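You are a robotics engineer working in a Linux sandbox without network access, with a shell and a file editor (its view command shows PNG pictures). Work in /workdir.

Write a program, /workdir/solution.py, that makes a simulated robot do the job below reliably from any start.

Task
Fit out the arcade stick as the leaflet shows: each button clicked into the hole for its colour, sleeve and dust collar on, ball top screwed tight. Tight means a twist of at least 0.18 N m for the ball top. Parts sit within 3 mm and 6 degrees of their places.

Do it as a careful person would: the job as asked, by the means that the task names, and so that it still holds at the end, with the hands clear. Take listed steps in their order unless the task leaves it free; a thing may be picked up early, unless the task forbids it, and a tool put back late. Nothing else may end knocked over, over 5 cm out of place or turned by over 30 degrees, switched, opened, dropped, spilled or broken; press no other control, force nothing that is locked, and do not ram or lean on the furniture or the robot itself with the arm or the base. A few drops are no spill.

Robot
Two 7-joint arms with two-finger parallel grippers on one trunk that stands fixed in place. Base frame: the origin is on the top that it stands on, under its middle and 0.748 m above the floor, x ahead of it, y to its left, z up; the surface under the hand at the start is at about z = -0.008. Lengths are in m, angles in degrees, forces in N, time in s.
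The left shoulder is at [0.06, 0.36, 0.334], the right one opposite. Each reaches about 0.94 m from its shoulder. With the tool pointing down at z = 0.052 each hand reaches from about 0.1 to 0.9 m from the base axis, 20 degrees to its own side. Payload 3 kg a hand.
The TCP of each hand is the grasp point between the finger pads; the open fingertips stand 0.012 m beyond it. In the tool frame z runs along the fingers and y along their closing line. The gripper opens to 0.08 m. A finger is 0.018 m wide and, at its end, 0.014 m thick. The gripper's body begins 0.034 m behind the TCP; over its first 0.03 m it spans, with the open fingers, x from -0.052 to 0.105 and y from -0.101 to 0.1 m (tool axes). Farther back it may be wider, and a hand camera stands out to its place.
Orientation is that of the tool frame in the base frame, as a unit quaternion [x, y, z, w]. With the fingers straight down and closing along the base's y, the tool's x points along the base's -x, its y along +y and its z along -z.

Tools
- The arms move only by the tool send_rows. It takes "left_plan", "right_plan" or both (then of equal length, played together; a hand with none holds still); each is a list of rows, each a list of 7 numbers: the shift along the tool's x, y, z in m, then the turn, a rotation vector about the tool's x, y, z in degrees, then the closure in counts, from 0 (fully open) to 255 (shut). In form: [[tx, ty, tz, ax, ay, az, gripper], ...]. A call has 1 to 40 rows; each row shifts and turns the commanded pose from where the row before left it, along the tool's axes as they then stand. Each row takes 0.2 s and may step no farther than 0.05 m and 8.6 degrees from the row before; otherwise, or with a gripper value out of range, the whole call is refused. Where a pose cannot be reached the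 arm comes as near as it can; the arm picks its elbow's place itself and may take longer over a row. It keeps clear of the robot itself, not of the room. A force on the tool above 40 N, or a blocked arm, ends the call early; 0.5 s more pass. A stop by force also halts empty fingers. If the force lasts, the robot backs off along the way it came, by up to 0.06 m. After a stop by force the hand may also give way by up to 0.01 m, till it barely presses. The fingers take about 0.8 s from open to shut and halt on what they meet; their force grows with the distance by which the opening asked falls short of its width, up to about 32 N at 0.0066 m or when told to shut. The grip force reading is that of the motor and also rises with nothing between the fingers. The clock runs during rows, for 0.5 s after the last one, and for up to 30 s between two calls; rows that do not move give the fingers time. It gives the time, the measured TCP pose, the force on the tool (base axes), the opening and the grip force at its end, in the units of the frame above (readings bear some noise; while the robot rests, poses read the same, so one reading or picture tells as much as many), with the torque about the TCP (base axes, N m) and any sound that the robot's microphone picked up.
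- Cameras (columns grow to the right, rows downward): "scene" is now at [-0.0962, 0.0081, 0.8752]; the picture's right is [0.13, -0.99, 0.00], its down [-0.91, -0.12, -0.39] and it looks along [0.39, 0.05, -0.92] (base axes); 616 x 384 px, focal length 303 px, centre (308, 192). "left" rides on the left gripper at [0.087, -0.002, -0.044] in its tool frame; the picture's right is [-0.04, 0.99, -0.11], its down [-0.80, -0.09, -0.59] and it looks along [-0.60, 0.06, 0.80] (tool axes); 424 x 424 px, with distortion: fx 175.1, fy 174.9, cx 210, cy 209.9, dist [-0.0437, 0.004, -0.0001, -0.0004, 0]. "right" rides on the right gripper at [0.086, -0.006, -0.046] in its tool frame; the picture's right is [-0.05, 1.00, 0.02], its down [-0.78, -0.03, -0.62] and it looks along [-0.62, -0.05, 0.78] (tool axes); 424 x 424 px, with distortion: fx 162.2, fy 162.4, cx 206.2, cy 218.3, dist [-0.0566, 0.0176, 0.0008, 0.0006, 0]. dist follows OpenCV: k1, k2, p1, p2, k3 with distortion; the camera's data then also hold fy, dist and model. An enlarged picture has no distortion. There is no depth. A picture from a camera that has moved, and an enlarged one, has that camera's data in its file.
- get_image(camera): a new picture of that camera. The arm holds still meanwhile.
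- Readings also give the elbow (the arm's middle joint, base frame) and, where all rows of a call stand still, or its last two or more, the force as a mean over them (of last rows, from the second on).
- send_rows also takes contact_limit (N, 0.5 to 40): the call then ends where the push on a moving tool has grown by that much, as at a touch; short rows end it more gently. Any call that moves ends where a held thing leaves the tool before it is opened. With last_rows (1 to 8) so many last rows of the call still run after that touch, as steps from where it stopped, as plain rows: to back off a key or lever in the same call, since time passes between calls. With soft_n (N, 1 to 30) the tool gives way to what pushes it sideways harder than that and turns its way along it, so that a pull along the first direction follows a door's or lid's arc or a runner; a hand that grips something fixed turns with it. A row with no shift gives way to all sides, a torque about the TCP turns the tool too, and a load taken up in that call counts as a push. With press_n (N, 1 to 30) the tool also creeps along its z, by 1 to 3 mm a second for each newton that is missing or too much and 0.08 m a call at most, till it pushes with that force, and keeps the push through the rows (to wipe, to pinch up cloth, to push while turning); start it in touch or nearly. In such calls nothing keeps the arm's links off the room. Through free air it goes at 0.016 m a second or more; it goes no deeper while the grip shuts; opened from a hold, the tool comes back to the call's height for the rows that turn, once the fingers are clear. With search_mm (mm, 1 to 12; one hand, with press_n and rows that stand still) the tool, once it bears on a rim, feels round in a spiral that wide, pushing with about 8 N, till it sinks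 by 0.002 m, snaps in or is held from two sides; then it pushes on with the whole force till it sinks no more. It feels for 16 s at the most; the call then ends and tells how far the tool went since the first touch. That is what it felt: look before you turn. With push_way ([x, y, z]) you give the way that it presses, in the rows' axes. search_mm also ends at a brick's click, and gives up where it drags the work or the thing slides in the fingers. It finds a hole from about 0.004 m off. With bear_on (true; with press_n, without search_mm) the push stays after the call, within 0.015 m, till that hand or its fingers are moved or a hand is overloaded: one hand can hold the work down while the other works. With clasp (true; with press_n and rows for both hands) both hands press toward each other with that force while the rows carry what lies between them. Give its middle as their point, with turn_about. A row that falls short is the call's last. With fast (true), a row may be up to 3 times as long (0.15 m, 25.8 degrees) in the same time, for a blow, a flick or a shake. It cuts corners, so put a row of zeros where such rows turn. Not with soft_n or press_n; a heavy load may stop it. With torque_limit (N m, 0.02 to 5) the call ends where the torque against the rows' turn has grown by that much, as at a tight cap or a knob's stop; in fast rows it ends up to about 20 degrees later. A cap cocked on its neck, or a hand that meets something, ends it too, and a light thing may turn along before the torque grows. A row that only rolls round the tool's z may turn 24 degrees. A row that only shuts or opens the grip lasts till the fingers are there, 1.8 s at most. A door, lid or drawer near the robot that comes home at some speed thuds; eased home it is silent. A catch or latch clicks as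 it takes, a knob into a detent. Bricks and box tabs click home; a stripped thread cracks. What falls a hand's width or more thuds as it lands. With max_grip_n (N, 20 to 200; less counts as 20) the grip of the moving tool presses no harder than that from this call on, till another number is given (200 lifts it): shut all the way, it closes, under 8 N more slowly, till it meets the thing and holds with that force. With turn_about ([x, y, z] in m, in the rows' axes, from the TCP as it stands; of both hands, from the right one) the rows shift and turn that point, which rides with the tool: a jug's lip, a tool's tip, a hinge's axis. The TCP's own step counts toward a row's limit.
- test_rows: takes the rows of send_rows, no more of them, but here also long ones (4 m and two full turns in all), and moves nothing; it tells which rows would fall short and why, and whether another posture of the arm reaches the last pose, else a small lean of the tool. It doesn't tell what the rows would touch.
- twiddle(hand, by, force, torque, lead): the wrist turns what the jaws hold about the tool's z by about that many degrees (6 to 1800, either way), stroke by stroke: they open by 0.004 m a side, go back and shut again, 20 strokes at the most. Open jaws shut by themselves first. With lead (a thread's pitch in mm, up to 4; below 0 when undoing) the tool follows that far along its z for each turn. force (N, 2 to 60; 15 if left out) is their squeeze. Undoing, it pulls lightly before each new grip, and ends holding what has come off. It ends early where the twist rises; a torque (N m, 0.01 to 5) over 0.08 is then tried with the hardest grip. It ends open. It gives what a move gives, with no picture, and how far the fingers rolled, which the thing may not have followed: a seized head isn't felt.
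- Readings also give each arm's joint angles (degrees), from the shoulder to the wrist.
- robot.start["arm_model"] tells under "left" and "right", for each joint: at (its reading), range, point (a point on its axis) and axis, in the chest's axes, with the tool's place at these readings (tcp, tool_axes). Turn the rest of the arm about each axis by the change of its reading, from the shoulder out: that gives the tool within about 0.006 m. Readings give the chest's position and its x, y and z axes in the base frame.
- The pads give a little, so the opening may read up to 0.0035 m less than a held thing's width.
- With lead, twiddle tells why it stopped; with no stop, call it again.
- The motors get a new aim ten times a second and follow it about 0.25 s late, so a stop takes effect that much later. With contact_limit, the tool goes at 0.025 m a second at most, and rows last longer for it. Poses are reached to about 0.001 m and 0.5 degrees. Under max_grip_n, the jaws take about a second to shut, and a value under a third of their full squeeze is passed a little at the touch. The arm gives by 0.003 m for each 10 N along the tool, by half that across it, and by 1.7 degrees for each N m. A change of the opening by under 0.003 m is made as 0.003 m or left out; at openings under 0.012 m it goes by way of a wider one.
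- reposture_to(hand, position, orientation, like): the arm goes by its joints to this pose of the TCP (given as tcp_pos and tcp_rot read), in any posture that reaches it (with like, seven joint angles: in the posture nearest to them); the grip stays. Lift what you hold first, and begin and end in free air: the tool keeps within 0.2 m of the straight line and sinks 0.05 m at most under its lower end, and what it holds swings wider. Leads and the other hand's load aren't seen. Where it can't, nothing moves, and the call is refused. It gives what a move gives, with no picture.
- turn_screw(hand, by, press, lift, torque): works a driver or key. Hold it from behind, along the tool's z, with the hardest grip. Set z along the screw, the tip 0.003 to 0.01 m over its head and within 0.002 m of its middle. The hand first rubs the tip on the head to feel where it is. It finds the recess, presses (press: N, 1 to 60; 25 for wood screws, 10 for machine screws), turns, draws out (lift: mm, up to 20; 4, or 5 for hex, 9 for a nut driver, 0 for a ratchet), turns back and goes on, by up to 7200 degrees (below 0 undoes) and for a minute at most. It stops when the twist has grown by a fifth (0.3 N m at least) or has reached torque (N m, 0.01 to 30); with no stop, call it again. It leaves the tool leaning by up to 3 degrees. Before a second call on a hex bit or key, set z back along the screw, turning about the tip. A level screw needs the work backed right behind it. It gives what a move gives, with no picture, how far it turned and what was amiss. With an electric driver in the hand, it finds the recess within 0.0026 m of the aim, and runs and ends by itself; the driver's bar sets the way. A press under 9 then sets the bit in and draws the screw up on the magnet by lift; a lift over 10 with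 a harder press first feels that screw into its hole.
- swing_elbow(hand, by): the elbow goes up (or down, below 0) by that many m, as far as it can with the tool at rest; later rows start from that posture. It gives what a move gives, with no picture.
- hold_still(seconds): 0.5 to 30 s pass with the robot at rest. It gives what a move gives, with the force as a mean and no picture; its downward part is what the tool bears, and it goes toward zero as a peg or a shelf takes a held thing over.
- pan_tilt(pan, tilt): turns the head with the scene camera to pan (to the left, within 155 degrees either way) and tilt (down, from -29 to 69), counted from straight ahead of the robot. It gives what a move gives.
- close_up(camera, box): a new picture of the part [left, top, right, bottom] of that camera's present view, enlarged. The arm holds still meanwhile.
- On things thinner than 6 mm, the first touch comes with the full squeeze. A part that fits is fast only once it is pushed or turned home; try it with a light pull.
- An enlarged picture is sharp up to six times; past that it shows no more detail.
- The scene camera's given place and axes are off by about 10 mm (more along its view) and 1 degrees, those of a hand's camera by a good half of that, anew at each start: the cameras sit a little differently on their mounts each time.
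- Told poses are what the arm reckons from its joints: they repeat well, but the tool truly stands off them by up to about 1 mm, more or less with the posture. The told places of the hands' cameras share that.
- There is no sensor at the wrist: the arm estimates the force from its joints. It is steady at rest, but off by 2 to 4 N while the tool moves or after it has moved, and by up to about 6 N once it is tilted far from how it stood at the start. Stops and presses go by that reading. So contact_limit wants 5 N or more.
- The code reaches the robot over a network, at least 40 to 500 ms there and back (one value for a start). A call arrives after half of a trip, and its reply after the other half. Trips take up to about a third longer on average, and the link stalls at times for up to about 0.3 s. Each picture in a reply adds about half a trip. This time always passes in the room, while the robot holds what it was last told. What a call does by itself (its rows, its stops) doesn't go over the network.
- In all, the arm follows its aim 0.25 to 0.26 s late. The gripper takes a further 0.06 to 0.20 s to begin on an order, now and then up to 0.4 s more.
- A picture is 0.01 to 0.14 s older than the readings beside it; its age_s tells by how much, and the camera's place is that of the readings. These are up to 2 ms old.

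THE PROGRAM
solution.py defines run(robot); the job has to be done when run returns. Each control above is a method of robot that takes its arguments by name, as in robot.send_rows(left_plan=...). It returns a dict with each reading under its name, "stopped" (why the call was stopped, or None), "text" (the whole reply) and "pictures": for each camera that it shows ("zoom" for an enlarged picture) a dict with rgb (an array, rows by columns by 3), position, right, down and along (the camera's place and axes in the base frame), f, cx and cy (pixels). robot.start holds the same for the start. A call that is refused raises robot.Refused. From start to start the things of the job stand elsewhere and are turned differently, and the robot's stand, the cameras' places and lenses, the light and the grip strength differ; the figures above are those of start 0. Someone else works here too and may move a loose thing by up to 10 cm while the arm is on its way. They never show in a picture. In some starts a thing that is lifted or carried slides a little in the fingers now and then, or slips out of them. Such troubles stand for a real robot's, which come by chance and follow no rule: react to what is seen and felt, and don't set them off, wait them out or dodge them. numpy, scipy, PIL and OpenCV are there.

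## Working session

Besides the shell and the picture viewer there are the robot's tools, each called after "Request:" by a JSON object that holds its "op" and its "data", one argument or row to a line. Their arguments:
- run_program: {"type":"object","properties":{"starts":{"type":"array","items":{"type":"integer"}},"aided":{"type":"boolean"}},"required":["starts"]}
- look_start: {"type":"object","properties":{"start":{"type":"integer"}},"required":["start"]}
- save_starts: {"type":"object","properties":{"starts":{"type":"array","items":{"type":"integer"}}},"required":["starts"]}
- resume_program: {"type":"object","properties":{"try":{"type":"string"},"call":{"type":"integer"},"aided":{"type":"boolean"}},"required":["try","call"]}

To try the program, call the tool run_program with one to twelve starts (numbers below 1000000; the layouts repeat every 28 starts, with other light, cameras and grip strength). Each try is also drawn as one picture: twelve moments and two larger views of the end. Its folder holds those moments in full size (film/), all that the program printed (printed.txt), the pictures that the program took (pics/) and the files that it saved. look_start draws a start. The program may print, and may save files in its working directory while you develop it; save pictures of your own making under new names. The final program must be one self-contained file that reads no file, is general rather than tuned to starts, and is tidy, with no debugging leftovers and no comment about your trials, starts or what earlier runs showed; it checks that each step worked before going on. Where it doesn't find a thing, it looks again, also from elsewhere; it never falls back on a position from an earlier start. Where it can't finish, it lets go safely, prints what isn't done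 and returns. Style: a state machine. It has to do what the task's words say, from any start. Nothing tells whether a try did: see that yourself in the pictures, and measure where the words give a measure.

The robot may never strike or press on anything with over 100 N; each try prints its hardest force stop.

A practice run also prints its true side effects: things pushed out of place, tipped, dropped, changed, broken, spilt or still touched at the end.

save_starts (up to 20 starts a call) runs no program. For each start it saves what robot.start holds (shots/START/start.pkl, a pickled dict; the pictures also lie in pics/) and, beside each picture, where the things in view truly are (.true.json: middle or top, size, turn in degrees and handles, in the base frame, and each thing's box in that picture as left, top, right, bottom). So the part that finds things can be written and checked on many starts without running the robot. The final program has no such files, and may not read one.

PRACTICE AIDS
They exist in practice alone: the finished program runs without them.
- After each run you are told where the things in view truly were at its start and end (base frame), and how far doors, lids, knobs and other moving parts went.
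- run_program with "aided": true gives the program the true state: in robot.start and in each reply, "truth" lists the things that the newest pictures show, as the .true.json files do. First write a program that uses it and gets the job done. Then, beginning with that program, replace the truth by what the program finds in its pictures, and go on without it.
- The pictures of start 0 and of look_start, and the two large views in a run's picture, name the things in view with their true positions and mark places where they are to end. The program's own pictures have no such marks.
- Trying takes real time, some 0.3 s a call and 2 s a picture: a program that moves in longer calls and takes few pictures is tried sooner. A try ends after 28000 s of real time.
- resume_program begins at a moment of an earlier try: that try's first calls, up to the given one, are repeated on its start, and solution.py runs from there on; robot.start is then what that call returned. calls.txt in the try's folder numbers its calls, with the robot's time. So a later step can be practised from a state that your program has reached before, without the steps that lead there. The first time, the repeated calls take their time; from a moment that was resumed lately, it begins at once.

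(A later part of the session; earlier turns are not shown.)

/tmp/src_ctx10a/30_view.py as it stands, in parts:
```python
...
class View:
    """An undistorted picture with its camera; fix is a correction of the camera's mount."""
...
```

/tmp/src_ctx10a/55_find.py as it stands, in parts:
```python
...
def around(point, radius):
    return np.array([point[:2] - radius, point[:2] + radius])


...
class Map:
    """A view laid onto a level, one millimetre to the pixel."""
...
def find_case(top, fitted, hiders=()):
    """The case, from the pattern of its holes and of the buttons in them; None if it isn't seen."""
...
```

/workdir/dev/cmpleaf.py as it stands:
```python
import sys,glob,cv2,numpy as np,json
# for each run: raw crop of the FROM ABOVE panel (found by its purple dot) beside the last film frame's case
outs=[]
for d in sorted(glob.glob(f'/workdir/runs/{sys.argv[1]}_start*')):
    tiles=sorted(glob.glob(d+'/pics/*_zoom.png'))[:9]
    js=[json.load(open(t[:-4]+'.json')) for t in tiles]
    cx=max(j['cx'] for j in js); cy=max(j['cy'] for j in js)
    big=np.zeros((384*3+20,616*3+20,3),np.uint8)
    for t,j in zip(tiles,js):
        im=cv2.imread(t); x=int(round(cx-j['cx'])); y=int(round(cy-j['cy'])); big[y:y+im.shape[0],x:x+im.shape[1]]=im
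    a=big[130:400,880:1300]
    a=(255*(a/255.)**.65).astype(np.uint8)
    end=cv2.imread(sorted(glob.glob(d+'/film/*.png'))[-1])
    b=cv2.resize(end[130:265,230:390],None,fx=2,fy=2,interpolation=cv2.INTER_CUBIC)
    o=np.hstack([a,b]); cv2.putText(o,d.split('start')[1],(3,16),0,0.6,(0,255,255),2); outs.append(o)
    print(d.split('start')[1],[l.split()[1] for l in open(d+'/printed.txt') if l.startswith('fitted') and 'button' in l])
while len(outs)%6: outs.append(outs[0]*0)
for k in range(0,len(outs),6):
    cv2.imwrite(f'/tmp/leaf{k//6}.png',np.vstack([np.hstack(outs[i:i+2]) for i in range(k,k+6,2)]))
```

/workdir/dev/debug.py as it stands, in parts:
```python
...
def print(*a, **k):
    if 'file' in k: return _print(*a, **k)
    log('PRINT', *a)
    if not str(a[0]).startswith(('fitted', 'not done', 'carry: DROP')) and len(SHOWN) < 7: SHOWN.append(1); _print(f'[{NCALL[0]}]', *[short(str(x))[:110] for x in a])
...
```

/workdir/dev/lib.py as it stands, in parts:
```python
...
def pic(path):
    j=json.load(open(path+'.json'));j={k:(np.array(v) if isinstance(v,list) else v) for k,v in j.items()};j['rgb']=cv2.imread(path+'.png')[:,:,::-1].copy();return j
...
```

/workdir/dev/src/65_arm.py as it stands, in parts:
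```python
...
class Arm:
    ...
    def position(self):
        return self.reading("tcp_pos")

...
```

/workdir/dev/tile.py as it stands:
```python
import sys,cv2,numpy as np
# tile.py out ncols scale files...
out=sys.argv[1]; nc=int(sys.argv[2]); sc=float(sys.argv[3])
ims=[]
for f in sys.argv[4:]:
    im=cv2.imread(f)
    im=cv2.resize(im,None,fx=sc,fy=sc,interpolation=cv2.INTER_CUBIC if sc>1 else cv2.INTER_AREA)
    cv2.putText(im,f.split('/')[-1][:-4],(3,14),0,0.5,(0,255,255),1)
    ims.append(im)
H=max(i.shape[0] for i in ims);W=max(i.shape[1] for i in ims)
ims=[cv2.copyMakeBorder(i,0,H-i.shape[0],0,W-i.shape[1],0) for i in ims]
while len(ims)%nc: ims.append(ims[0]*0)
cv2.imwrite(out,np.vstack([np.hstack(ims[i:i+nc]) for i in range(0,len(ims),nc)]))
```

Request:
{"op": "run_program", "data": {
  "starts": [854082,438427,566424,922958,846554,451833,948573,77909,961419,444235,453399,542822]
}}

```text
start 854082: the program ran to its end; ended at 1205 s after 824 calls; force stops 0; side effects: none; picture: runs/064_start854082/film.png
truly, at the start (base frame, m): arcade stick case middle [0.223, 0.149, 0.038], turned -179.0 degrees; dust collar middle [0.439, -0.133, 0.001], turned -21.0 degrees; yellow arcade button middle [0.256, 0.307, 0.009], turned -165.0 degrees; blue arcade button middle [0.522, -0.06, 0.009], turned 117.0 degrees; green arcade button middle [0.407, 0.043, 0.009], turned 115.0 degrees; red arcade button middle [0.284, -0.056, 0.009], turned -111.0 degrees; green arcade button middle [0.242, -0.007, 0.009], turned -161.0 degrees; red arcade button middle [0.438, 0.228, 0.009], turned -166.0 degrees; yellow arcade button middle [0.375, 0.337, 0.009], turned 50.0 degrees; blue arcade button middle [0.378, -0.139, 0.009], turned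 127.0 degrees; ball top middle [0.186, 0.32, 0.012], turned -16.0 degrees; arcade stick leaflet middle [0.562, 0.246, 0.121], turned -89.0 degrees
truly, at the end (base frame, m): arcade stick case middle [0.167, 0.154, 0.038], turned -179.0 degrees; shaft sleeve middle [0.257, 0.155, 0.059], turned -86.0 degrees; dust collar middle [0.257, 0.155, 0.052], turned -21.0 degrees; yellow arcade button middle [0.093, 0.164, 0.041], turned -179.0 degrees; blue arcade button middle [0.13, 0.121, 0.041], turned 77.0 degrees; green arcade button middle [0.089, 0.121, 0.041], turned -145.0 degrees; red arcade button middle [0.134, 0.164, 0.041], turned -137.0 degrees; green arcade button middle [0.174, 0.178, 0.041], turned 159.0 degrees; red arcade button middle [0.05, 0.132, 0.041], turned -47.0 degrees; yellow arcade button middle [0.169, 0.135, 0.041], turned 54.0 degrees; blue arcade button middle [0.055, 0.174, 0.041], turned 32.0 degrees; ball top middle [0.257, 0.155, 0.089], turned -159.0 degrees
fitted: red button
fitted: green button
fitted: blue button
fitted: yellow button
fitted: blue button
fitted: yellow button
fitted: red button
fitted: green button
fitted: sleeve
fitted: collar
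grasp: stopped in row 8 (right hand): the held thing left the tool; the commanded pose is now the measured one
grasp: stopped in row 8 (right hand): the held thing left the tool; the commanded pose is now the measured one
fitted: ball top

start 438427: the program ran to its end; ended at 862 s after 550 calls; force stops 0; side effects: none; picture: runs/064_start438427/film.png
truly, at the start (base frame, m): arcade stick case middle [0.311, 0.057, 0.038], turned -101.0 degrees; dust collar middle [0.47, 0.132, -0.001], turned 45.0 degrees; red arcade button middle [0.12, 0.031, 0.008], turned -16.0 degrees; blue arcade button middle [0.161, -0.023, 0.008], turned 110.0 degrees; green arcade button middle [0.416, 0.237, 0.008], turned 36.0 degrees; yellow arcade button middle [0.46, -0.133, 0.008], turned -176.0 degrees; green arcade button middle [0.415, -0.26, 0.008], turned 162.0 degrees; yellow arcade button middle [0.077, -0.059, 0.008], turned -99.0 degrees; red arcade button middle [0.29, -0.208, 0.008], turned 152.0 degrees; blue arcade button middle [0.307, 0.263, 0.008], turned -151.0 degrees; ball top middle [0.429, -0.053, 0.011], turned -14.0 degrees; arcade stick leaflet middle [0.619, 0.051, 0.12], turned -91.0 degrees; dust filter middle [0.384, -0.335, -0.003], turned -90.0 degrees; white fan middle [0.378, -0.423, 0.001], turned -64.0 degrees; thumb nut middle [0.411, -0.472, 0.0], turned 128.0 degrees; dust filter middle [0.293, -0.327, -0.003], turned -88.0 degrees
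truly, at the end (base frame, m): arcade stick case middle [0.311, 0.057, 0.038], turned -101.0 degrees; shaft sleeve middle [0.328, 0.148, 0.06], turned 100.0 degrees; dust collar middle [0.328, 0.148, 0.052], turned 51.0 degrees; red arcade button middle [0.286, -0.016, 0.041], turned -47.0 degrees; blue arcade button middle [0.337, 0.012, 0.041], turned -164.0 degrees; green arcade button middle [0.288, 0.068, 0.041], turned 90.0 degrees; yellow arcade button middle [0.31, -0.067, 0.041], turned -175.0 degrees; green arcade button middle [0.329, -0.029, 0.041], turned 126.0 degrees; yellow arcade button middle [0.294, 0.025, 0.041], turned -24.0 degrees; red arcade button middle [0.331, 0.055, 0.041], turned -173.0 degrees; blue arcade button middle [0.268, -0.053, 0.041], turned -83.0 degrees; ball top middle [0.328, 0.148, 0.091], turned -73.0 degrees; second window handle middle [0.782, -0.174, 0.53], turned to 0.0 degrees (shut 0.0, open 90.0); second window sash middle [0.848, -0.283, 0.743], turned to 0.0 degrees (shut 0.0, open 80.0)
truly, parts that move: second window sash turns from 0 (shut) to 80 (open) degrees: 0 at the start, 0 to 0 on the way, 0 at the end; second window handle turns from 0 (shut) to 90 (open) degrees: 0 at the start, 0 to 0 on the way, 0 at the end
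fitted: yellow button
fitted: green button
fitted: blue button
fitted: red button
fitted: blue button
fitted: red button
fitted: yellow button
fitted: green button
fitted: sleeve
fitted: collar
fitted: ball top

start 566424: the program ran to its end; ended at 939 s after 653 calls; force stops 0; side effects: none; picture: runs/064_start566424/film.png
truly, at the start (base frame, m): arcade stick case middle [0.3, 0.02, 0.035], turned -4.0 degrees; shaft sleeve middle [0.419, 0.187, 0.005], turned -16.0 degrees; dust collar middle [0.309, -0.14, -0.003], turned 155.0 degrees; blue arcade button middle [0.083, -0.148, 0.006], turned -89.0 degrees; green arcade button middle [0.422, 0.309, 0.006], turned 140.0 degrees; yellow arcade button middle [0.071, -0.076, 0.006], turned 101.0 degrees; red arcade button middle [0.327, 0.262, 0.006], turned -27.0 degrees; yellow arcade button middle [0.045, 0.222, 0.006], turned 1.0 degrees; red arcade button middle [0.327, -0.245, 0.006], turned 97.0 degrees; blue arcade button middle [0.445, -0.163, 0.006], turned -99.0 degrees; green arcade button middle [0.255, -0.144, 0.006], turned 152.0 degrees; ball top middle [0.387, -0.151, 0.008], turned 124.0 degrees; arcade stick leaflet middle [0.601, 0.192, 0.123], turned -89.0 degrees; speed knob middle [0.466, -0.432, 0.0], turned 67.0 degrees; dust filter middle [0.38, -0.3, -0.005], turned -85.0 degrees; white fan middle [0.383, -0.387, -0.001], turned -93.0 degrees
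truly, at the end (base frame, m): arcade stick case middle [0.3, 0.02, 0.035], turned -4.0 degrees; shaft sleeve middle [0.208, 0.026, 0.057], turned -16.0 degrees; dust collar middle [0.208, 0.027, 0.049], turned 164.0 degrees; blue arcade button middle [0.374, 0.004, 0.038], turned -27.0 degrees; green arcade button middle [0.341, 0.05, 0.038], turned 165.0 degrees; yellow arcade button middle [0.291, -0.004, 0.038], turned 172.0 degrees; red arcade button middle [0.422, 0.033, 0.038], turned -26.0 degrees; yellow arcade button middle [0.383, 0.047, 0.038], turned 62.0 degrees; red arcade button middle [0.333, 0.007, 0.038], turned 138.0 degrees; blue arcade button middle [0.299, 0.04, 0.038], turned -69.0 degrees; green arcade button middle [0.413, -0.011, 0.038], turned -139.0 degrees; ball top middle [0.208, 0.027, 0.088], turned -108.0 degrees; second window sash middle [0.852, -0.232, 0.741], turned to 0.0 degrees (shut 0.0, open 80.0)
truly, parts that move: second window sash turns from 0 (shut) to 80 (open) degrees: 0 at the start, 0 to 0 on the way, 0 at the end
fitted: red button
fitted: yellow button
fitted: green button
fitted: blue button
fitted: green button
fitted: blue button
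fitted: red button
fitted: yellow button
fitted: sleeve
fitted: collar
carry: stopped in row 2 (left hand): the held thing left the tool; the commanded pose is now the measured one
fitted: ball top

start 922958: the program ran to its end; ended at 953 s after 592 calls; force stops 0; side effects: none; picture: runs/064_start922958/film.png
truly, at the start (base frame, m): arcade stick case middle [0.252, 0.085, 0.035], turned -36.0 degrees; shaft sleeve middle [0.454, -0.27, 0.007], turned -1.0 degrees; dust collar middle [0.133, -0.263, 0.0], turned 83.0 degrees; red arcade button middle [0.386, 0.228, 0.008], turned -115.0 degrees; blue arcade button middle [0.228, -0.176, 0.008], turned 25.0 degrees; green arcade button middle [0.073, 0.176, 0.008], turned -74.0 degrees; yellow arcade button middle [0.49, -0.128, 0.008], turned -133.0 degrees; green arcade button middle [0.228, -0.247, 0.008], turned -137.0 degrees; yellow arcade button middle [0.363, 0.301, 0.008], turned -106.0 degrees; red arcade button middle [0.304, -0.25, 0.008], turned 4.0 degrees; blue arcade button middle [0.446, -0.065, 0.008], turned 81.0 degrees; ball top middle [0.44, -0.001, 0.011], turned 95.0 degrees; arcade stick leaflet middle [0.6, 0.166, 0.119], turned -99.0 degrees; second window handle middle [0.773, -0.216, 0.532], turned to 0.0 degrees (shut 0.0, open 90.0); dust filter middle [0.364, -0.349, -0.001], turned -84.0 degrees; white fan middle [0.376, -0.43, 0.003], turned -84.0 degrees
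truly, at the end (base frame, m): arcade stick case middle [0.251, 0.085, 0.035], turned -36.0 degrees; shaft sleeve middle [0.184, 0.134, 0.054], turned 5.0 degrees; dust collar middle [0.184, 0.134, 0.048], turned 12.0 degrees; red arcade button middle [0.26, 0.1, 0.037], turned -53.0 degrees; blue arcade button middle [0.323, 0.007, 0.037], turned -4.0 degrees; green arcade button middle [0.328, 0.066, 0.037], turned -16.0 degrees; yellow arcade button middle [0.27, 0.059, 0.037], turned -109.0 degrees; green arcade button middle [0.233, 0.071, 0.037], turned 8.0 degrees; yellow arcade button middle [0.351, 0.036, 0.037], turned -104.0 degrees; red arcade button middle [0.3, 0.037, 0.037], turned 142.0 degrees; blue arcade button middle [0.297, 0.089, 0.037], turned 148.0 degrees; ball top middle [0.184, 0.134, 0.082], turned -98.0 degrees; second window handle middle [0.773, -0.216, 0.532], turned to 0.0 degrees (shut 0.0, open 90.0); second window sash middle [0.833, -0.328, 0.745], turned to 0.0 degrees (shut 0.0, open 80.0)
truly, parts that move: second window handle turns from 0 (shut) to 90 (open) degrees: 0 at the start, 0 to 0 on the way, 0 at the end; second window sash turns from 0 (shut) to 80 (open) degrees: 0 at the start, 0 to 0 on the way, 0 at the end
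grasp: the fingers didn't get the yellow button
fitted: yellow button
insert: the green button has slid in the fingers
fitted: green button
fitted: blue button
fitted: red button
fitted: blue button
fitted: red button
fitted: yellow button
fitted: green button
fitted: sleeve
fitted: collar
fitted: ball top

start 846554: the program ran to its end; ended at 875 s after 552 calls; force stops 0; side effects: none; picture: runs/064_start846554/film.png
truly, at the start (base frame, m): arcade stick case middle [0.26, 0.082, 0.035], turned 177.0 degrees; dust collar middle [0.386, -0.13, -0.001], turned 33.0 degrees; red arcade button middle [0.503, -0.131, 0.007], turned -146.0 degrees; blue arcade button middle [0.133, -0.162, 0.007], turned -117.0 degrees; green arcade button middle [0.078, -0.209, 0.007], turned -130.0 degrees; yellow arcade button middle [0.235, 0.264, 0.007], turned -14.0 degrees; green arcade button middle [0.325, -0.064, 0.007], turned -40.0 degrees; yellow arcade button middle [0.154, 0.223, 0.007], turned 166.0 degrees; red arcade button middle [0.334, -0.172, 0.007], turned -94.0 degrees; blue arcade button middle [0.32, -0.218, 0.007], turned -144.0 degrees; ball top middle [0.432, 0.319, 0.01], turned 98.0 degrees; arcade stick leaflet middle [0.576, 0.177, 0.118], turned -93.0 degrees; dust filter middle [0.364, -0.348, -0.003], turned -98.0 degrees
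truly, at the end (base frame, m): arcade stick case middle [0.26, 0.08, 0.035], turned 176.0 degrees; shaft sleeve middle [0.347, 0.074, 0.056], turned -41.0 degrees; dust collar middle [0.346, 0.074, 0.049], turned 32.0 degrees; red arcade button middle [0.26, 0.061, 0.038], turned -84.0 degrees; blue arcade button middle [0.151, 0.109, 0.038], turned -97.0 degrees; green arcade button middle [0.268, 0.102, 0.038], turned 173.0 degrees; yellow arcade button middle [0.143, 0.067, 0.038], turned -44.0 degrees; green arcade button middle [0.18, 0.053, 0.038], turned 33.0 degrees; yellow arcade button middle [0.228, 0.092, 0.038], turned 37.0 degrees; red arcade button middle [0.188, 0.095, 0.038], turned 153.0 degrees; blue arcade button middle [0.22, 0.051, 0.038], turned 141.0 degrees; ball top middle [0.347, 0.074, 0.085], turned -74.0 degrees; second window handle middle [0.745, -0.163, 0.53], turned to 0.0 degrees (shut 0.0, open 90.0); second window sash middle [0.818, -0.267, 0.743], turned to 0.0 degrees (shut 0.0, open 80.0)
truly, parts that move: second window sash turns from 0 (shut) to 80 (open) degrees: 0 at the start, 0 to 0 on the way, 0 at the end; second window handle turns from 0 (shut) to 90 (open) degrees: 0 at the start, 0 to 0 on the way, 0 at the end
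fitted: yellow button
fitted: green button
fitted: blue button
fitted: red button
fitted: blue button
fitted: red button
fitted: yellow button
fitted: green button
fitted: sleeve
fitted: collar
fitted: ball top

start 451833: the program ran to its end; ended at 872 s after 585 calls; force stops 0; side effects: none; picture: runs/064_start451833/film.png
truly, at the start (base frame, m): arcade stick case middle [0.287, 0.102, 0.034], turned -91.0 degrees; dust collar middle [0.446, 0.19, -0.002], turned 108.0 degrees; yellow arcade button middle [0.283, -0.183, 0.006], turned -65.0 degrees; green arcade button middle [0.427, -0.008, 0.006], turned -1.0 degrees; red arcade button middle [0.448, 0.114, 0.006], turned 66.0 degrees; blue arcade button middle [0.479, -0.106, 0.006], turned -20.0 degrees; red arcade button middle [0.339, 0.349, 0.006], turned -144.0 degrees; blue arcade button middle [0.129, 0.105, 0.006], turned -28.0 degrees; yellow arcade button middle [0.09, 0.021, 0.006], turned -127.0 degrees; green arcade button middle [0.354, -0.164, 0.006], turned -54.0 degrees; ball top middle [0.166, 0.235, 0.009], turned -9.0 degrees; arcade stick leaflet middle [0.593, 0.206, 0.117], turned -89.0 degrees; dust filter middle [0.394, -0.246, -0.003], turned -68.0 degrees; white fan middle [0.422, -0.327, 0.0], turned -109.0 degrees; speed knob middle [0.433, -0.401, 0.001], turned 49.0 degrees; dust filter middle [0.307, -0.245, -0.003], turned -90.0 degrees
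truly, at the end (base frame, m): arcade stick case middle [0.287, 0.102, 0.034], turned -91.0 degrees; shaft sleeve middle [0.288, 0.189, 0.055], turned 117.0 degrees; dust collar middle [0.288, 0.189, 0.048], turned 113.0 degrees; yellow arcade button middle [0.305, 0.104, 0.037], turned -35.0 degrees; green arcade button middle [0.318, 0.065, 0.037], turned -53.0 degrees; red arcade button middle [0.317, 0.026, 0.037], turned 120.0 degrees; blue arcade button middle [0.306, -0.011, 0.037], turned -19.0 degrees; red arcade button middle [0.264, 0.11, 0.037], turned -49.0 degrees; blue arcade button middle [0.276, 0.071, 0.037], turned 9.0 degrees; yellow arcade button middle [0.276, 0.031, 0.037], turned 114.0 degrees; green arcade button middle [0.264, -0.006, 0.037], turned -119.0 degrees; ball top middle [0.288, 0.189, 0.084], turned 9.0 degrees; second window handle middle [0.785, -0.068, 0.529], turned to 0.0 degrees (shut 0.0, open 90.0)
truly, parts that move: second window handle turns from 0 (shut) to 90 (open) degrees: 0 at the start, 0 to 0 on the way, 0 at the end
fitted: blue button
fitted: red button
fitted: green button
fitted: yellow button
fitted: green button
fitted: yellow button
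fitted: blue button
fitted: red button
fitted: sleeve
fitted: collar
fitted: ball top

start 948573: the program ran to its end; ended at 872 s after 548 calls; force stops 0; side effects: none; picture: runs/064_start948573/film.png
truly, at the start (base frame, m): arcade stick case middle [0.284, 0.143, 0.032], turned -95.0 degrees; dust collar middle [0.298, -0.103, -0.003], turned 140.0 degrees; blue arcade button middle [0.327, 0.344, 0.004], turned -31.0 degrees; green arcade button middle [0.406, 0.288, 0.004], turned -98.0 degrees; yellow arcade button middle [0.465, -0.126, 0.004], turned -164.0 degrees; red arcade button middle [0.465, 0.002, 0.004], turned -69.0 degrees; yellow arcade button middle [0.167, 0.165, 0.004], turned -24.0 degrees; red arcade button middle [0.079, 0.201, 0.004], turned -60.0 degrees; blue arcade button middle [0.295, -0.227, 0.004], turned 123.0 degrees; green arcade button middle [0.368, -0.114, 0.004], turned 172.0 degrees; ball top middle [0.422, 0.19, 0.007], turned -156.0 degrees; arcade stick leaflet middle [0.618, 0.215, 0.117], turned -90.0 degrees; dust filter middle [0.421, -0.273, -0.005], turned -102.0 degrees
truly, at the end (base frame, m): arcade stick case middle [0.284, 0.143, 0.032], turned -95.0 degrees; shaft sleeve middle [0.291, 0.227, 0.052], turned 66.0 degrees; dust collar middle [0.291, 0.228, 0.045], turned 135.0 degrees; blue arcade button middle [0.302, 0.143, 0.034], turned -36.0 degrees; green arcade button middle [0.311, 0.105, 0.034], turned -77.0 degrees; yellow arcade button middle [0.308, 0.066, 0.034], turned 147.0 degrees; red arcade button middle [0.294, 0.031, 0.034], turned -69.0 degrees; yellow arcade button middle [0.262, 0.151, 0.034], turned -59.0 degrees; red arcade button middle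 [0.271, 0.113, 0.034], turned 41.0 degrees; blue arcade button middle [0.268, 0.075, 0.034], turned -133.0 degrees; green arcade button middle [0.254, 0.039, 0.034], turned -176.0 degrees; ball top middle [0.291, 0.227, 0.08], turned 97.0 degrees
truly, parts that move: second window sash turns from 0 (shut) to 80 (open) degrees: 0 at the start, 0 to 0 on the way, 0 at the end
fitted: red button
fitted: yellow button
fitted: green button
fitted: blue button
grasp: the fingers didn't get the green button
fitted: green button
fitted: blue button
fitted: red button
fitted: yellow button
fitted: sleeve
fitted: collar
fitted: ball top

start 77909: the program ran to its end; ended at 717 s after 515 calls; force stops 1, the hardest at 40 N; side effects: none; picture: runs/064_start77909/film.png
truly, at the start (base frame, m): arcade stick case middle [0.224, 0.05, 0.034], turned 100.0 degrees; dust collar middle [0.453, -0.182, -0.003], turned -153.0 degrees; red arcade button middle [0.315, 0.342, 0.005], turned -26.0 degrees; blue arcade button middle [0.517, -0.22, 0.005], turned -126.0 degrees; green arcade button middle [0.429, 0.2, 0.005], turned -95.0 degrees; yellow arcade button middle [0.285, 0.266, 0.005], turned 91.0 degrees; green arcade button middle [0.326, -0.225, 0.005], turned -42.0 degrees; yellow arcade button middle [0.39, -0.033, 0.005], turned -39.0 degrees; red arcade button middle [0.39, -0.225, 0.005], turned -30.0 degrees; blue arcade button middle [0.263, -0.168, 0.005], turned 105.0 degrees; ball top middle [0.42, 0.053, 0.008], turned 167.0 degrees; arcade stick leaflet middle [0.622, 0.139, 0.119], turned -91.0 degrees
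truly, at the end (base frame, m): arcade stick case middle [0.225, 0.05, 0.034], turned 100.0 degrees; shaft sleeve middle [0.24, -0.037, 0.054], turned -53.0 degrees; dust collar middle [0.24, -0.037, 0.047], turned -157.0 degrees; red arcade button middle [0.206, 0.045, 0.036], turned -7.0 degrees; blue arcade button middle [0.187, 0.081, 0.036], turned -20.0 degrees; green arcade button middle [0.18, 0.121, 0.036], turned -155.0 degrees; yellow arcade button middle [0.229, 0.084, 0.036], turned 38.0 degrees; green arcade button middle [0.249, 0.047, 0.036], turned -2.0 degrees; yellow arcade button middle [0.184, 0.161, 0.036], turned -35.0 degrees; red arcade button middle [0.222, 0.123, 0.036], turned -5.0 degrees; blue arcade button middle [0.226, 0.163, 0.036], turned 166.0 degrees; ball top middle [0.24, -0.037, 0.084], turned 170.0 degrees; second window handle middle [0.775, -0.178, 0.528], turned to 0.0 degrees (shut 0.0, open 90.0); second window sash middle [0.841, -0.287, 0.741], turned to 0.0 degrees (shut 0.0, open 80.0)
truly, parts that move: second window sash turns from 0 (shut) to 80 (open) degrees: 0 at the start, 0 to 0 on the way, 0 at the end; second window handle turns from 0 (shut) to 90 (open) degrees: 0 at the start, 0 to 0 on the way, 0 at the end
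fitted: yellow button
fitted: green button
fitted: blue button
fitted: red button
fitted: blue button
fitted: red button
fitted: yellow button
fitted: green button
fitted: sleeve
fitted: collar
fitted: ball top

start 961419: the program ran to its end; ended at 980 s after 556 calls; force stops 0; side effects: none; picture: runs/064_start961419/film.png
truly, at the start (base frame, m): arcade stick case middle [0.264, 0.149, 0.037], turned 173.0 degrees; dust collar middle [0.354, -0.035, -0.001], turned -176.0 degrees; red arcade button middle [0.171, -0.064, 0.008], turned 121.0 degrees; blue arcade button middle [0.162, -0.17, 0.008], turned 148.0 degrees; green arcade button middle [0.326, 0.283, 0.008], turned 114.0 degrees; yellow arcade button middle [0.518, -0.024, 0.008], turned 33.0 degrees; green arcade button middle [0.23, -0.154, 0.008], turned -72.0 degrees; yellow arcade button middle [0.29, 0.376, 0.008], turned -75.0 degrees; red arcade button middle [0.276, -0.081, 0.008], turned 95.0 degrees; blue arcade button middle [0.35, -0.148, 0.008], turned -171.0 degrees; ball top middle [0.515, -0.129, 0.01], turned -127.0 degrees; arcade stick leaflet middle [0.623, 0.258, 0.118], turned -87.0 degrees; dust filter middle [0.387, -0.248, -0.003], turned -72.0 degrees; white fan middle [0.416, -0.354, 0.002], turned -110.0 degrees; speed knob middle [0.421, -0.438, 0.002], turned 85.0 degrees; dust filter middle [0.291, -0.241, -0.003], turned -101.0 degrees
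truly, at the end (base frame, m): arcade stick case middle [0.264, 0.149, 0.037], turned 173.0 degrees; shaft sleeve middle [0.354, 0.138, 0.058], turned 119.0 degrees; dust collar middle [0.353, 0.138, 0.05], turned -170.0 degrees; red arcade button middle [0.264, 0.129, 0.04], turned -171.0 degrees; blue arcade button middle [0.156, 0.184, 0.04], turned 67.0 degrees; green arcade button middle [0.182, 0.126, 0.04], turned -174.0 degrees; yellow arcade button middle [0.145, 0.142, 0.04], turned 38.0 degrees; green arcade button middle [0.274, 0.171, 0.04], turned -138.0 degrees; yellow arcade button middle [0.233, 0.163, 0.04], turned -81.0 degrees; red arcade button middle [0.193, 0.168, 0.04], turned 1.0 degrees; blue arcade button middle [0.223, 0.121, 0.04], turned -144.0 degrees; ball top middle [0.354, 0.138, 0.088], turned -127.0 degrees
truly, parts that move: second window sash turns from 0 (shut) to 80 (open) degrees: 0 at the start, 0 to 0 on the way, 0 at the end
fitted: yellow button
fitted: green button
fitted: blue button
fitted: red button
fitted: blue button
fitted: red button
fitted: yellow button
fitted: green button
fitted: sleeve
fitted: collar
fitted: ball top

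start 444235: the program ran to its end; ended at 842 s after 538 calls; force stops 0; side effects: none; picture: runs/064_start444235/film.png
truly, at the start (base frame, m): arcade stick case middle [0.319, 0.048, 0.033], turned -91.0 degrees; shaft sleeve middle [0.397, -0.177, 0.004], turned 61.0 degrees; dust collar middle [0.592, -0.215, -0.003], turned 122.0 degrees; yellow arcade button middle [0.254, -0.171, 0.005], turned -147.0 degrees; blue arcade button middle [0.175, 0.196, 0.005], turned 93.0 degrees; green arcade button middle [0.163, 0.094, 0.005], turned 17.0 degrees; red arcade button middle [0.313, -0.215, 0.005], turned -94.0 degrees; green arcade button middle [0.442, -0.077, 0.005], turned -25.0 degrees; red arcade button middle [0.445, 0.084, 0.005], turned -136.0 degrees; yellow arcade button middle [0.17, -0.066, 0.005], turned 40.0 degrees; blue arcade button middle [0.365, 0.266, 0.005], turned -73.0 degrees; ball top middle [0.221, -0.231, 0.008], turned -73.0 degrees; arcade stick leaflet middle [0.631, 0.174, 0.122], turned -85.0 degrees; speed knob middle [0.463, -0.462, 0.0], turned 132.0 degrees; white fan middle [0.403, -0.431, -0.001], turned -94.0 degrees; dust filter middle [0.402, -0.334, -0.004], turned -105.0 degrees
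truly, at the end (base frame, m): arcade stick case middle [0.319, 0.049, 0.033], turned -91.0 degrees; shaft sleeve middle [0.321, 0.134, 0.053], turned 54.0 degrees; dust collar middle [0.321, 0.134, 0.046], turned 127.0 degrees; yellow arcade button middle [0.338, 0.05, 0.036], turned -137.0 degrees; blue arcade button middle [0.296, -0.058, 0.036], turned 143.0 degrees; green arcade button middle [0.297, 0.056, 0.036], turned -9.0 degrees; red arcade button middle [0.309, 0.018, 0.036], turned -99.0 degrees; green arcade button middle [0.349, -0.027, 0.036], turned -110.0 degrees; red arcade button middle [0.337, -0.064, 0.036], turned -136.0 degrees; yellow arcade button middle [0.308, -0.022, 0.036], turned 40.0 degrees; blue arcade button middle [0.349, 0.012, 0.036], turned -88.0 degrees; ball top middle [0.321, 0.134, 0.082], turned 86.0 degrees; second window handle middle [0.802, -0.175, 0.528], turned to 0.0 degrees (shut 0.0, open 90.0)
truly, parts that move: second window handle turns from 0 (shut) to 90 (open) degrees: 0 at the start, 0 to 0 on the way, 0 at the end
fitted: red button
fitted: green button
fitted: blue button
fitted: yellow button
fitted: blue button
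fitted: yellow button
fitted: red button
fitted: green button
fitted: sleeve
fitted: collar
fitted: ball top

start 453399: the program ran to its end; ended at 1061 s after 592 calls; force stops 0; side effects: none; picture: runs/064_start453399/film.png
truly, at the start (base frame, m): arcade stick case middle [0.231, 0.572, 0.038], turned 1.0 degrees; dust collar middle [0.489, 0.419, 0.0], turned -33.0 degrees; green arcade button middle [0.115, 0.115, 0.008], turned -94.0 degrees; red arcade button middle [0.485, 0.247, 0.008], turned 2.0 degrees; yellow arcade button middle [0.339, 0.233, 0.008], turned 173.0 degrees; blue arcade button middle [0.456, 0.059, 0.008], turned -104.0 degrees; yellow arcade button middle [0.354, 0.032, 0.008], turned 2.0 degrees; blue arcade button middle [0.417, 0.357, 0.008], turned 36.0 degrees; green arcade button middle [0.492, 0.578, 0.008], turned -54.0 degrees; red arcade button middle [0.246, 0.262, 0.008], turned -172.0 degrees; ball top middle [0.432, 0.298, 0.011], turned -108.0 degrees; dust filter middle [0.406, -0.067, -0.002], turned -112.0 degrees; second window handle middle [0.81, 0.074, 0.53], turned to 0.0 degrees (shut 0.0, open 90.0); white fan middle [0.415, -0.166, 0.001], turned -48.0 degrees; dust filter middle [0.324, -0.047, -0.002], turned -119.0 degrees; arcade stick leaflet middle [0.663, 0.399, 0.124], turned -95.0 degrees
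truly, at the end (base frame, m): arcade stick case middle [0.23, 0.572, 0.038], turned 1.0 degrees; dust collar middle [0.138, 0.571, 0.052], turned -43.0 degrees; green arcade button middle [0.306, 0.562, 0.041], turned -74.0 degrees; red arcade button middle [0.269, 0.606, 0.041], turned -7.0 degrees; yellow arcade button middle [0.223, 0.548, 0.041], turned -137.0 degrees; blue arcade button middle [0.351, 0.595, 0.041], turned -99.0 degrees; yellow arcade button middle [0.311, 0.606, 0.041], turned -79.0 degrees; blue arcade button middle [0.264, 0.562, 0.041], turned 109.0 degrees; green arcade button middle [0.228, 0.592, 0.041], turned -9.0 degrees; red arcade button middle [0.346, 0.551, 0.041], turned -132.0 degrees; ball top middle [0.138, 0.571, 0.09], turned -60.0 degrees; second window handle middle [0.81, 0.074, 0.53], turned to 0.0 degrees (shut 0.0, open 90.0)
truly, parts that move: second window handle turns from 0 (shut) to 90 (open) degrees: 0 at the start, 0 to 0 on the way, 0 at the end; second window sash turns from 0 (shut) to 80 (open) degrees: 0 at the start, 0 to 0 on the way, 0 at the end
fitted: blue button
fitted: yellow button
fitted: red button
fitted: green button
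fitted: red button
fitted: green button
fitted: blue button
fitted: yellow button
fitted: sleeve
fitted: collar
fitted: ball top

start 542822: the program ran to its end; ended at 913 s after 576 calls; force stops 0; side effects: none; picture: runs/064_start542822/film.png
truly, at the start (base frame, m): arcade stick case middle [0.324, 0.034, 0.043], turned -95.0 degrees; dust collar middle [0.503, 0.101, 0.006], turned -115.0 degrees; green arcade button middle [0.252, 0.286, 0.014], turned -172.0 degrees; red arcade button middle [0.381, -0.247, 0.014], turned -116.0 degrees; yellow arcade button middle [0.487, -0.013, 0.014], turned 104.0 degrees; blue arcade button middle [0.173, -0.115, 0.014], turned -77.0 degrees; yellow arcade button middle [0.209, 0.177, 0.014], turned -25.0 degrees; blue arcade button middle [0.265, -0.188, 0.014], turned 83.0 degrees; green arcade button middle [0.396, 0.278, 0.014], turned 42.0 degrees; red arcade button middle [0.501, -0.083, 0.014], turned 169.0 degrees; ball top middle [0.409, -0.191, 0.017], turned 26.0 degrees; arcade stick leaflet middle [0.659, 0.169, 0.127], turned -97.0 degrees; dust filter middle [0.395, -0.332, 0.004], turned -72.0 degrees; dust filter middle [0.292, -0.318, 0.004], turned -102.0 degrees
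truly, at the end (base frame, m): arcade stick case middle [0.325, 0.034, 0.043], turned -95.0 degrees; shaft sleeve middle [0.332, 0.123, 0.064], turned -101.0 degrees; dust collar middle [0.332, 0.123, 0.056], turned -114.0 degrees; green arcade button middle [0.309, -0.038, 0.046], turned -115.0 degrees; red arcade button middle [0.294, -0.076, 0.046], turned 169.0 degrees; yellow arcade button middle [0.351, -0.046, 0.046], turned 33.0 degrees; blue arcade button middle [0.312, 0.003, 0.046], turned -38.0 degrees; yellow arcade button middle [0.302, 0.043, 0.046], turned -65.0 degrees; blue arcade button middle [0.336, -0.084, 0.046], turned 78.0 degrees; green arcade button middle [0.344, 0.035, 0.046], turned 44.0 degrees; red arcade button middle [0.354, -0.006, 0.046], turned -111.0 degrees; ball top middle [0.332, 0.123, 0.094], turned 166.0 degrees; second window handle middle [0.791, -0.187, 0.537], turned to 0.0 degrees (shut 0.0, open 90.0)
truly, parts that move: second window handle turns from 0 (shut) to 90 (open) degrees: 0 at the start, 0 to 0 on the way, 0 at the end
fitted: blue button
fitted: yellow button
fitted: red button
grasp: the fingers didn't get the green button
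fitted: green button
fitted: red button
fitted: green button
fitted: blue button
fitted: yellow button
fitted: sleeve
fitted: collar
fitted: ball top
```

```bash
cd /workdir; python dev/tile.py /tmp/t.png 9 0.33 $(ls runs/064_start854082/pics/*.png | tail -63); grep -c . runs/064_start854082/calls.txt; ls runs/064_start854082/pics/*scene.png
```

```text
823
runs/064_start854082/pics/000_scene.png
runs/064_start854082/pics/007_scene.png
runs/064_start854082/pics/570_scene.png
runs/064_start854082/pics/690_scene.png
```

View /workdir/runs/064_start854082/film.png

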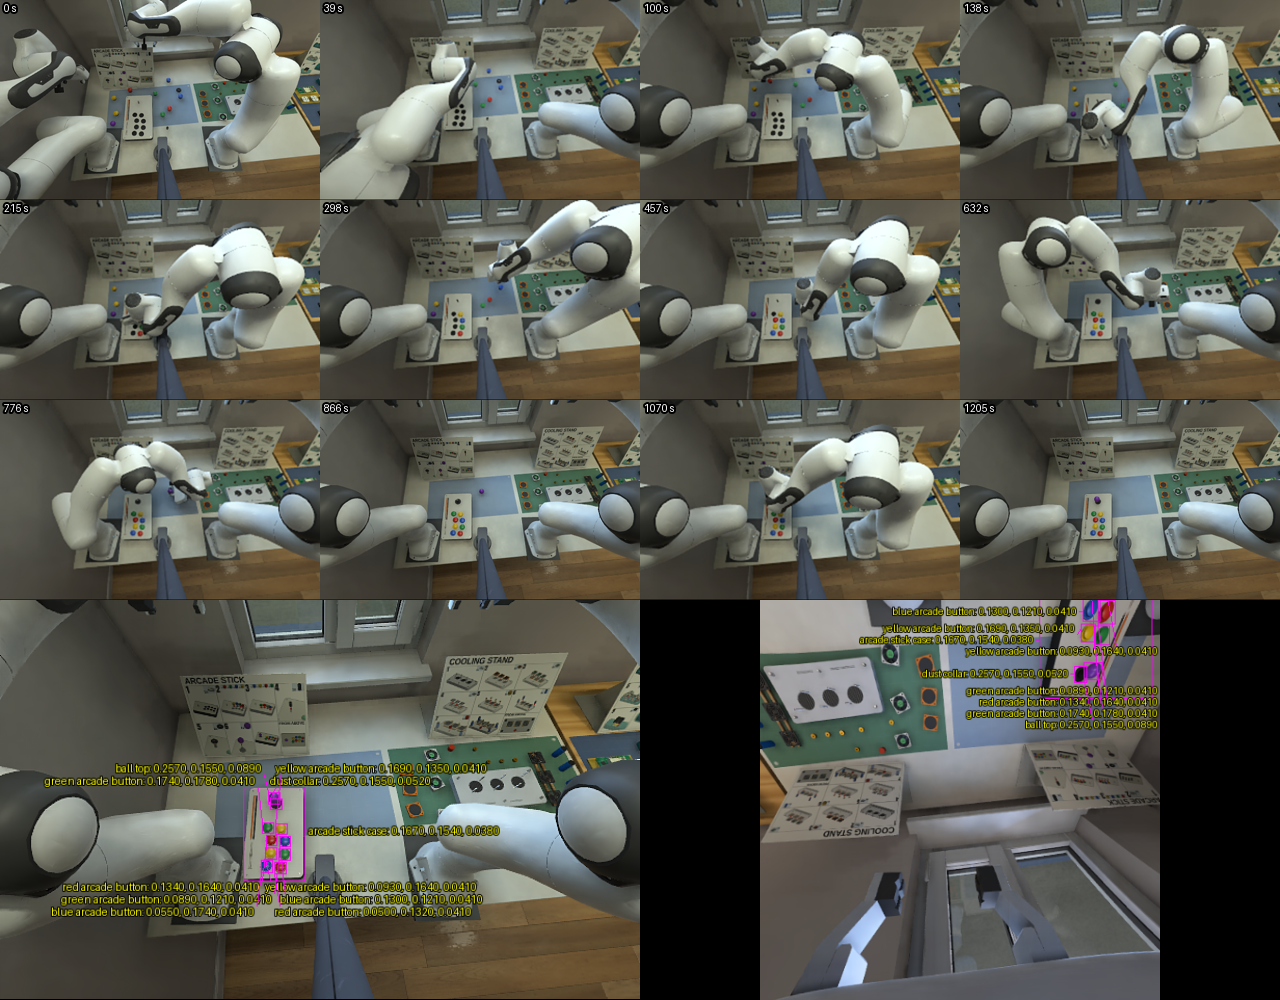

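View /tmp/t.png

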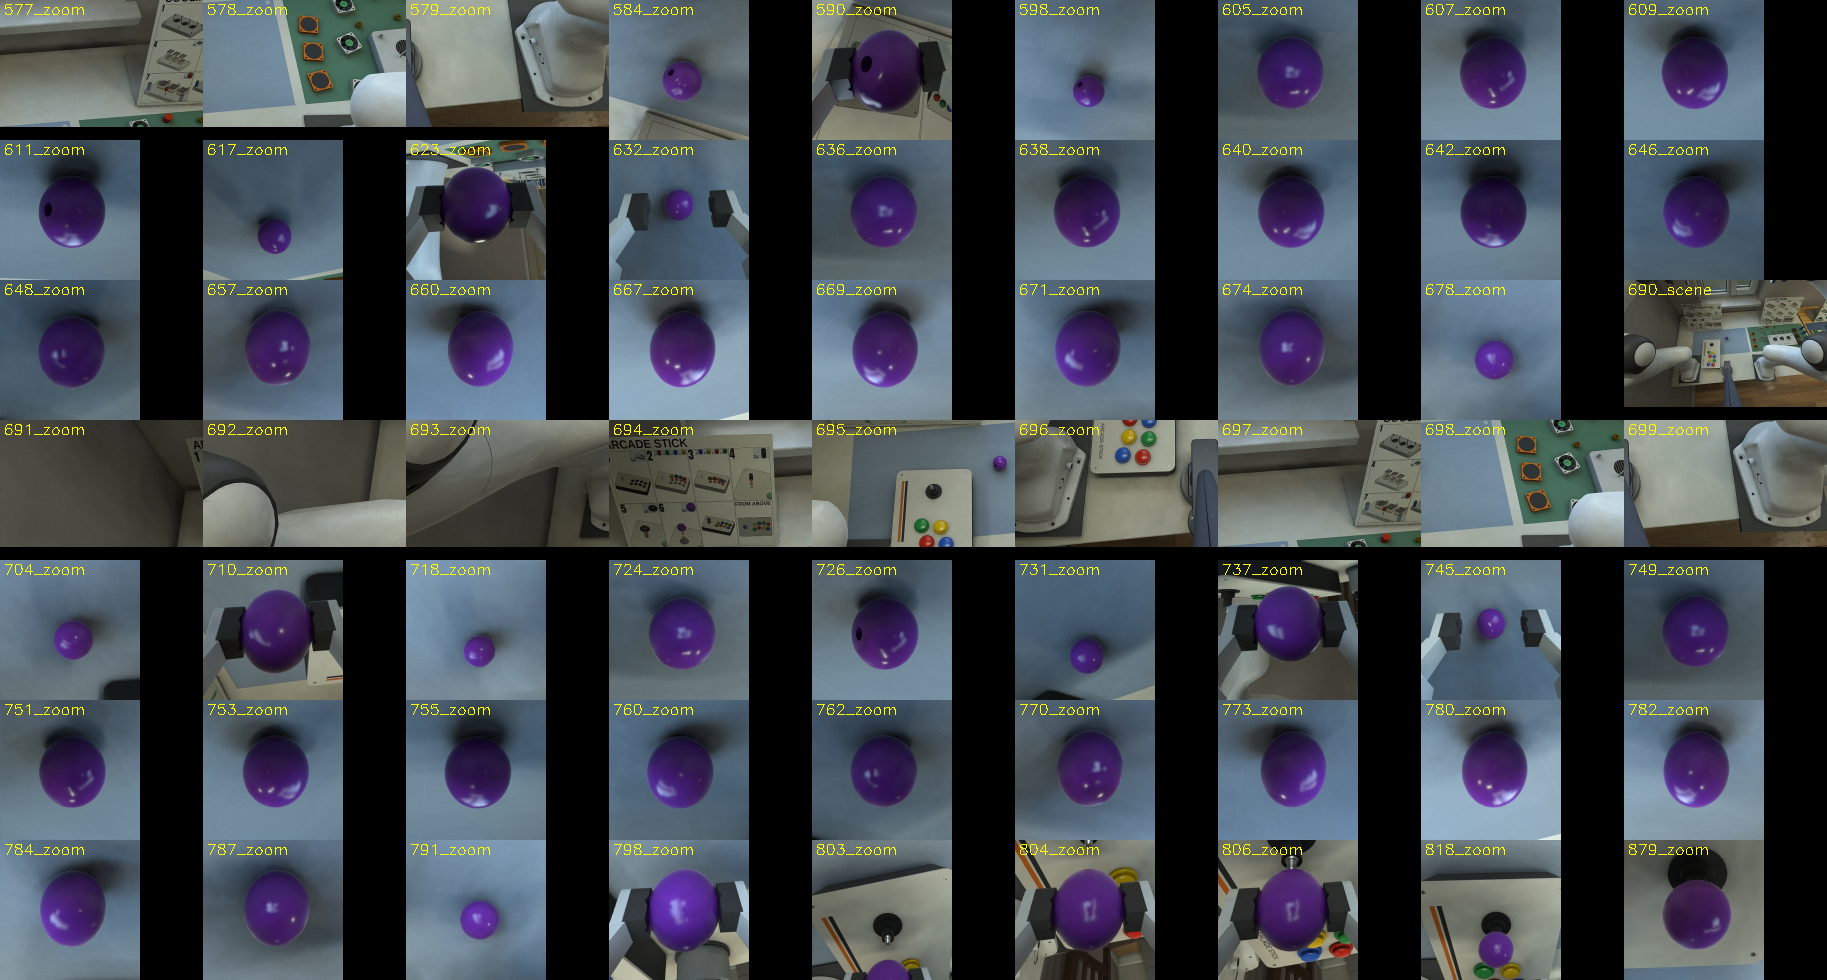

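```bash
cd /workdir/dev; cat > /tmp/mv.py <<'E'
exec(open('/workdir/dev/lib.py').read())
fs=sorted(glob.glob('/workdir/runs/064_start854082/pics/*_zoom.png'))[19:30]
for f in fs:
    v=View(pic(f[:-4]),np.zeros(6))
    c=find_case(Map(v,0.038,around(np.array([.16,.15,.038]),0.25)),{})
    print(f[-12:-4],'camera at',v.origin.round(3),'case',None if c is None else c.position.round(3))
E
python /tmp/mv.py; python cmpleaf.py 064 > /dev/null; sed -i 's/big\[130:400,880:1300\]/big[130:400,740:1300]/; s/end\[130:265,230:390\]/end[130:265,170:390]/; s/fx=2,fy=2/fx=2,fy=2/' cmpleaf.py; sed -i 's/o=np.hstack(\[a,b\]);/o=cv2.resize(np.hstack([a,b]),None,fx=.8,fy=.8,interpolation=cv2.INTER_AREA);/' cmpleaf.py; python cmpleaf.py 064 >/dev/null; cd ..; python dev/tile.py /tmp/t.png 10 0.28 $(ls runs/064_start566424/pics/*.png | tail -50)
```

```text
054_zoom camera at [0.048 0.062 0.289] case [0.234 0.15  0.039]
058_zoom camera at [0.164 0.048 0.215] case [0.228 0.155 0.04 ]
062_zoom camera at [0.21  0.179 0.318] case [0.227 0.147 0.038]
066_zoom camera at [0.267 0.167 0.223] case [0.218 0.152 0.039]
073_zoom camera at [0.354 0.229 0.145] case None
081_zoom camera at [0.354 0.228 0.145] case None
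086_zoom camera at [0.034 0.083 0.144] case [-0.019  0.139  0.04 ]
087_zoom camera at [0.034 0.083 0.144] case [0.174 0.156 0.039]
089_zoom camera at [0.034 0.084 0.144] case [0.174 0.156 0.038]
090_zoom camera at [0.034 0.084 0.144] case None
094_zoom camera at [0.091 0.058 0.143] case [0.166 0.16  0.044]
```

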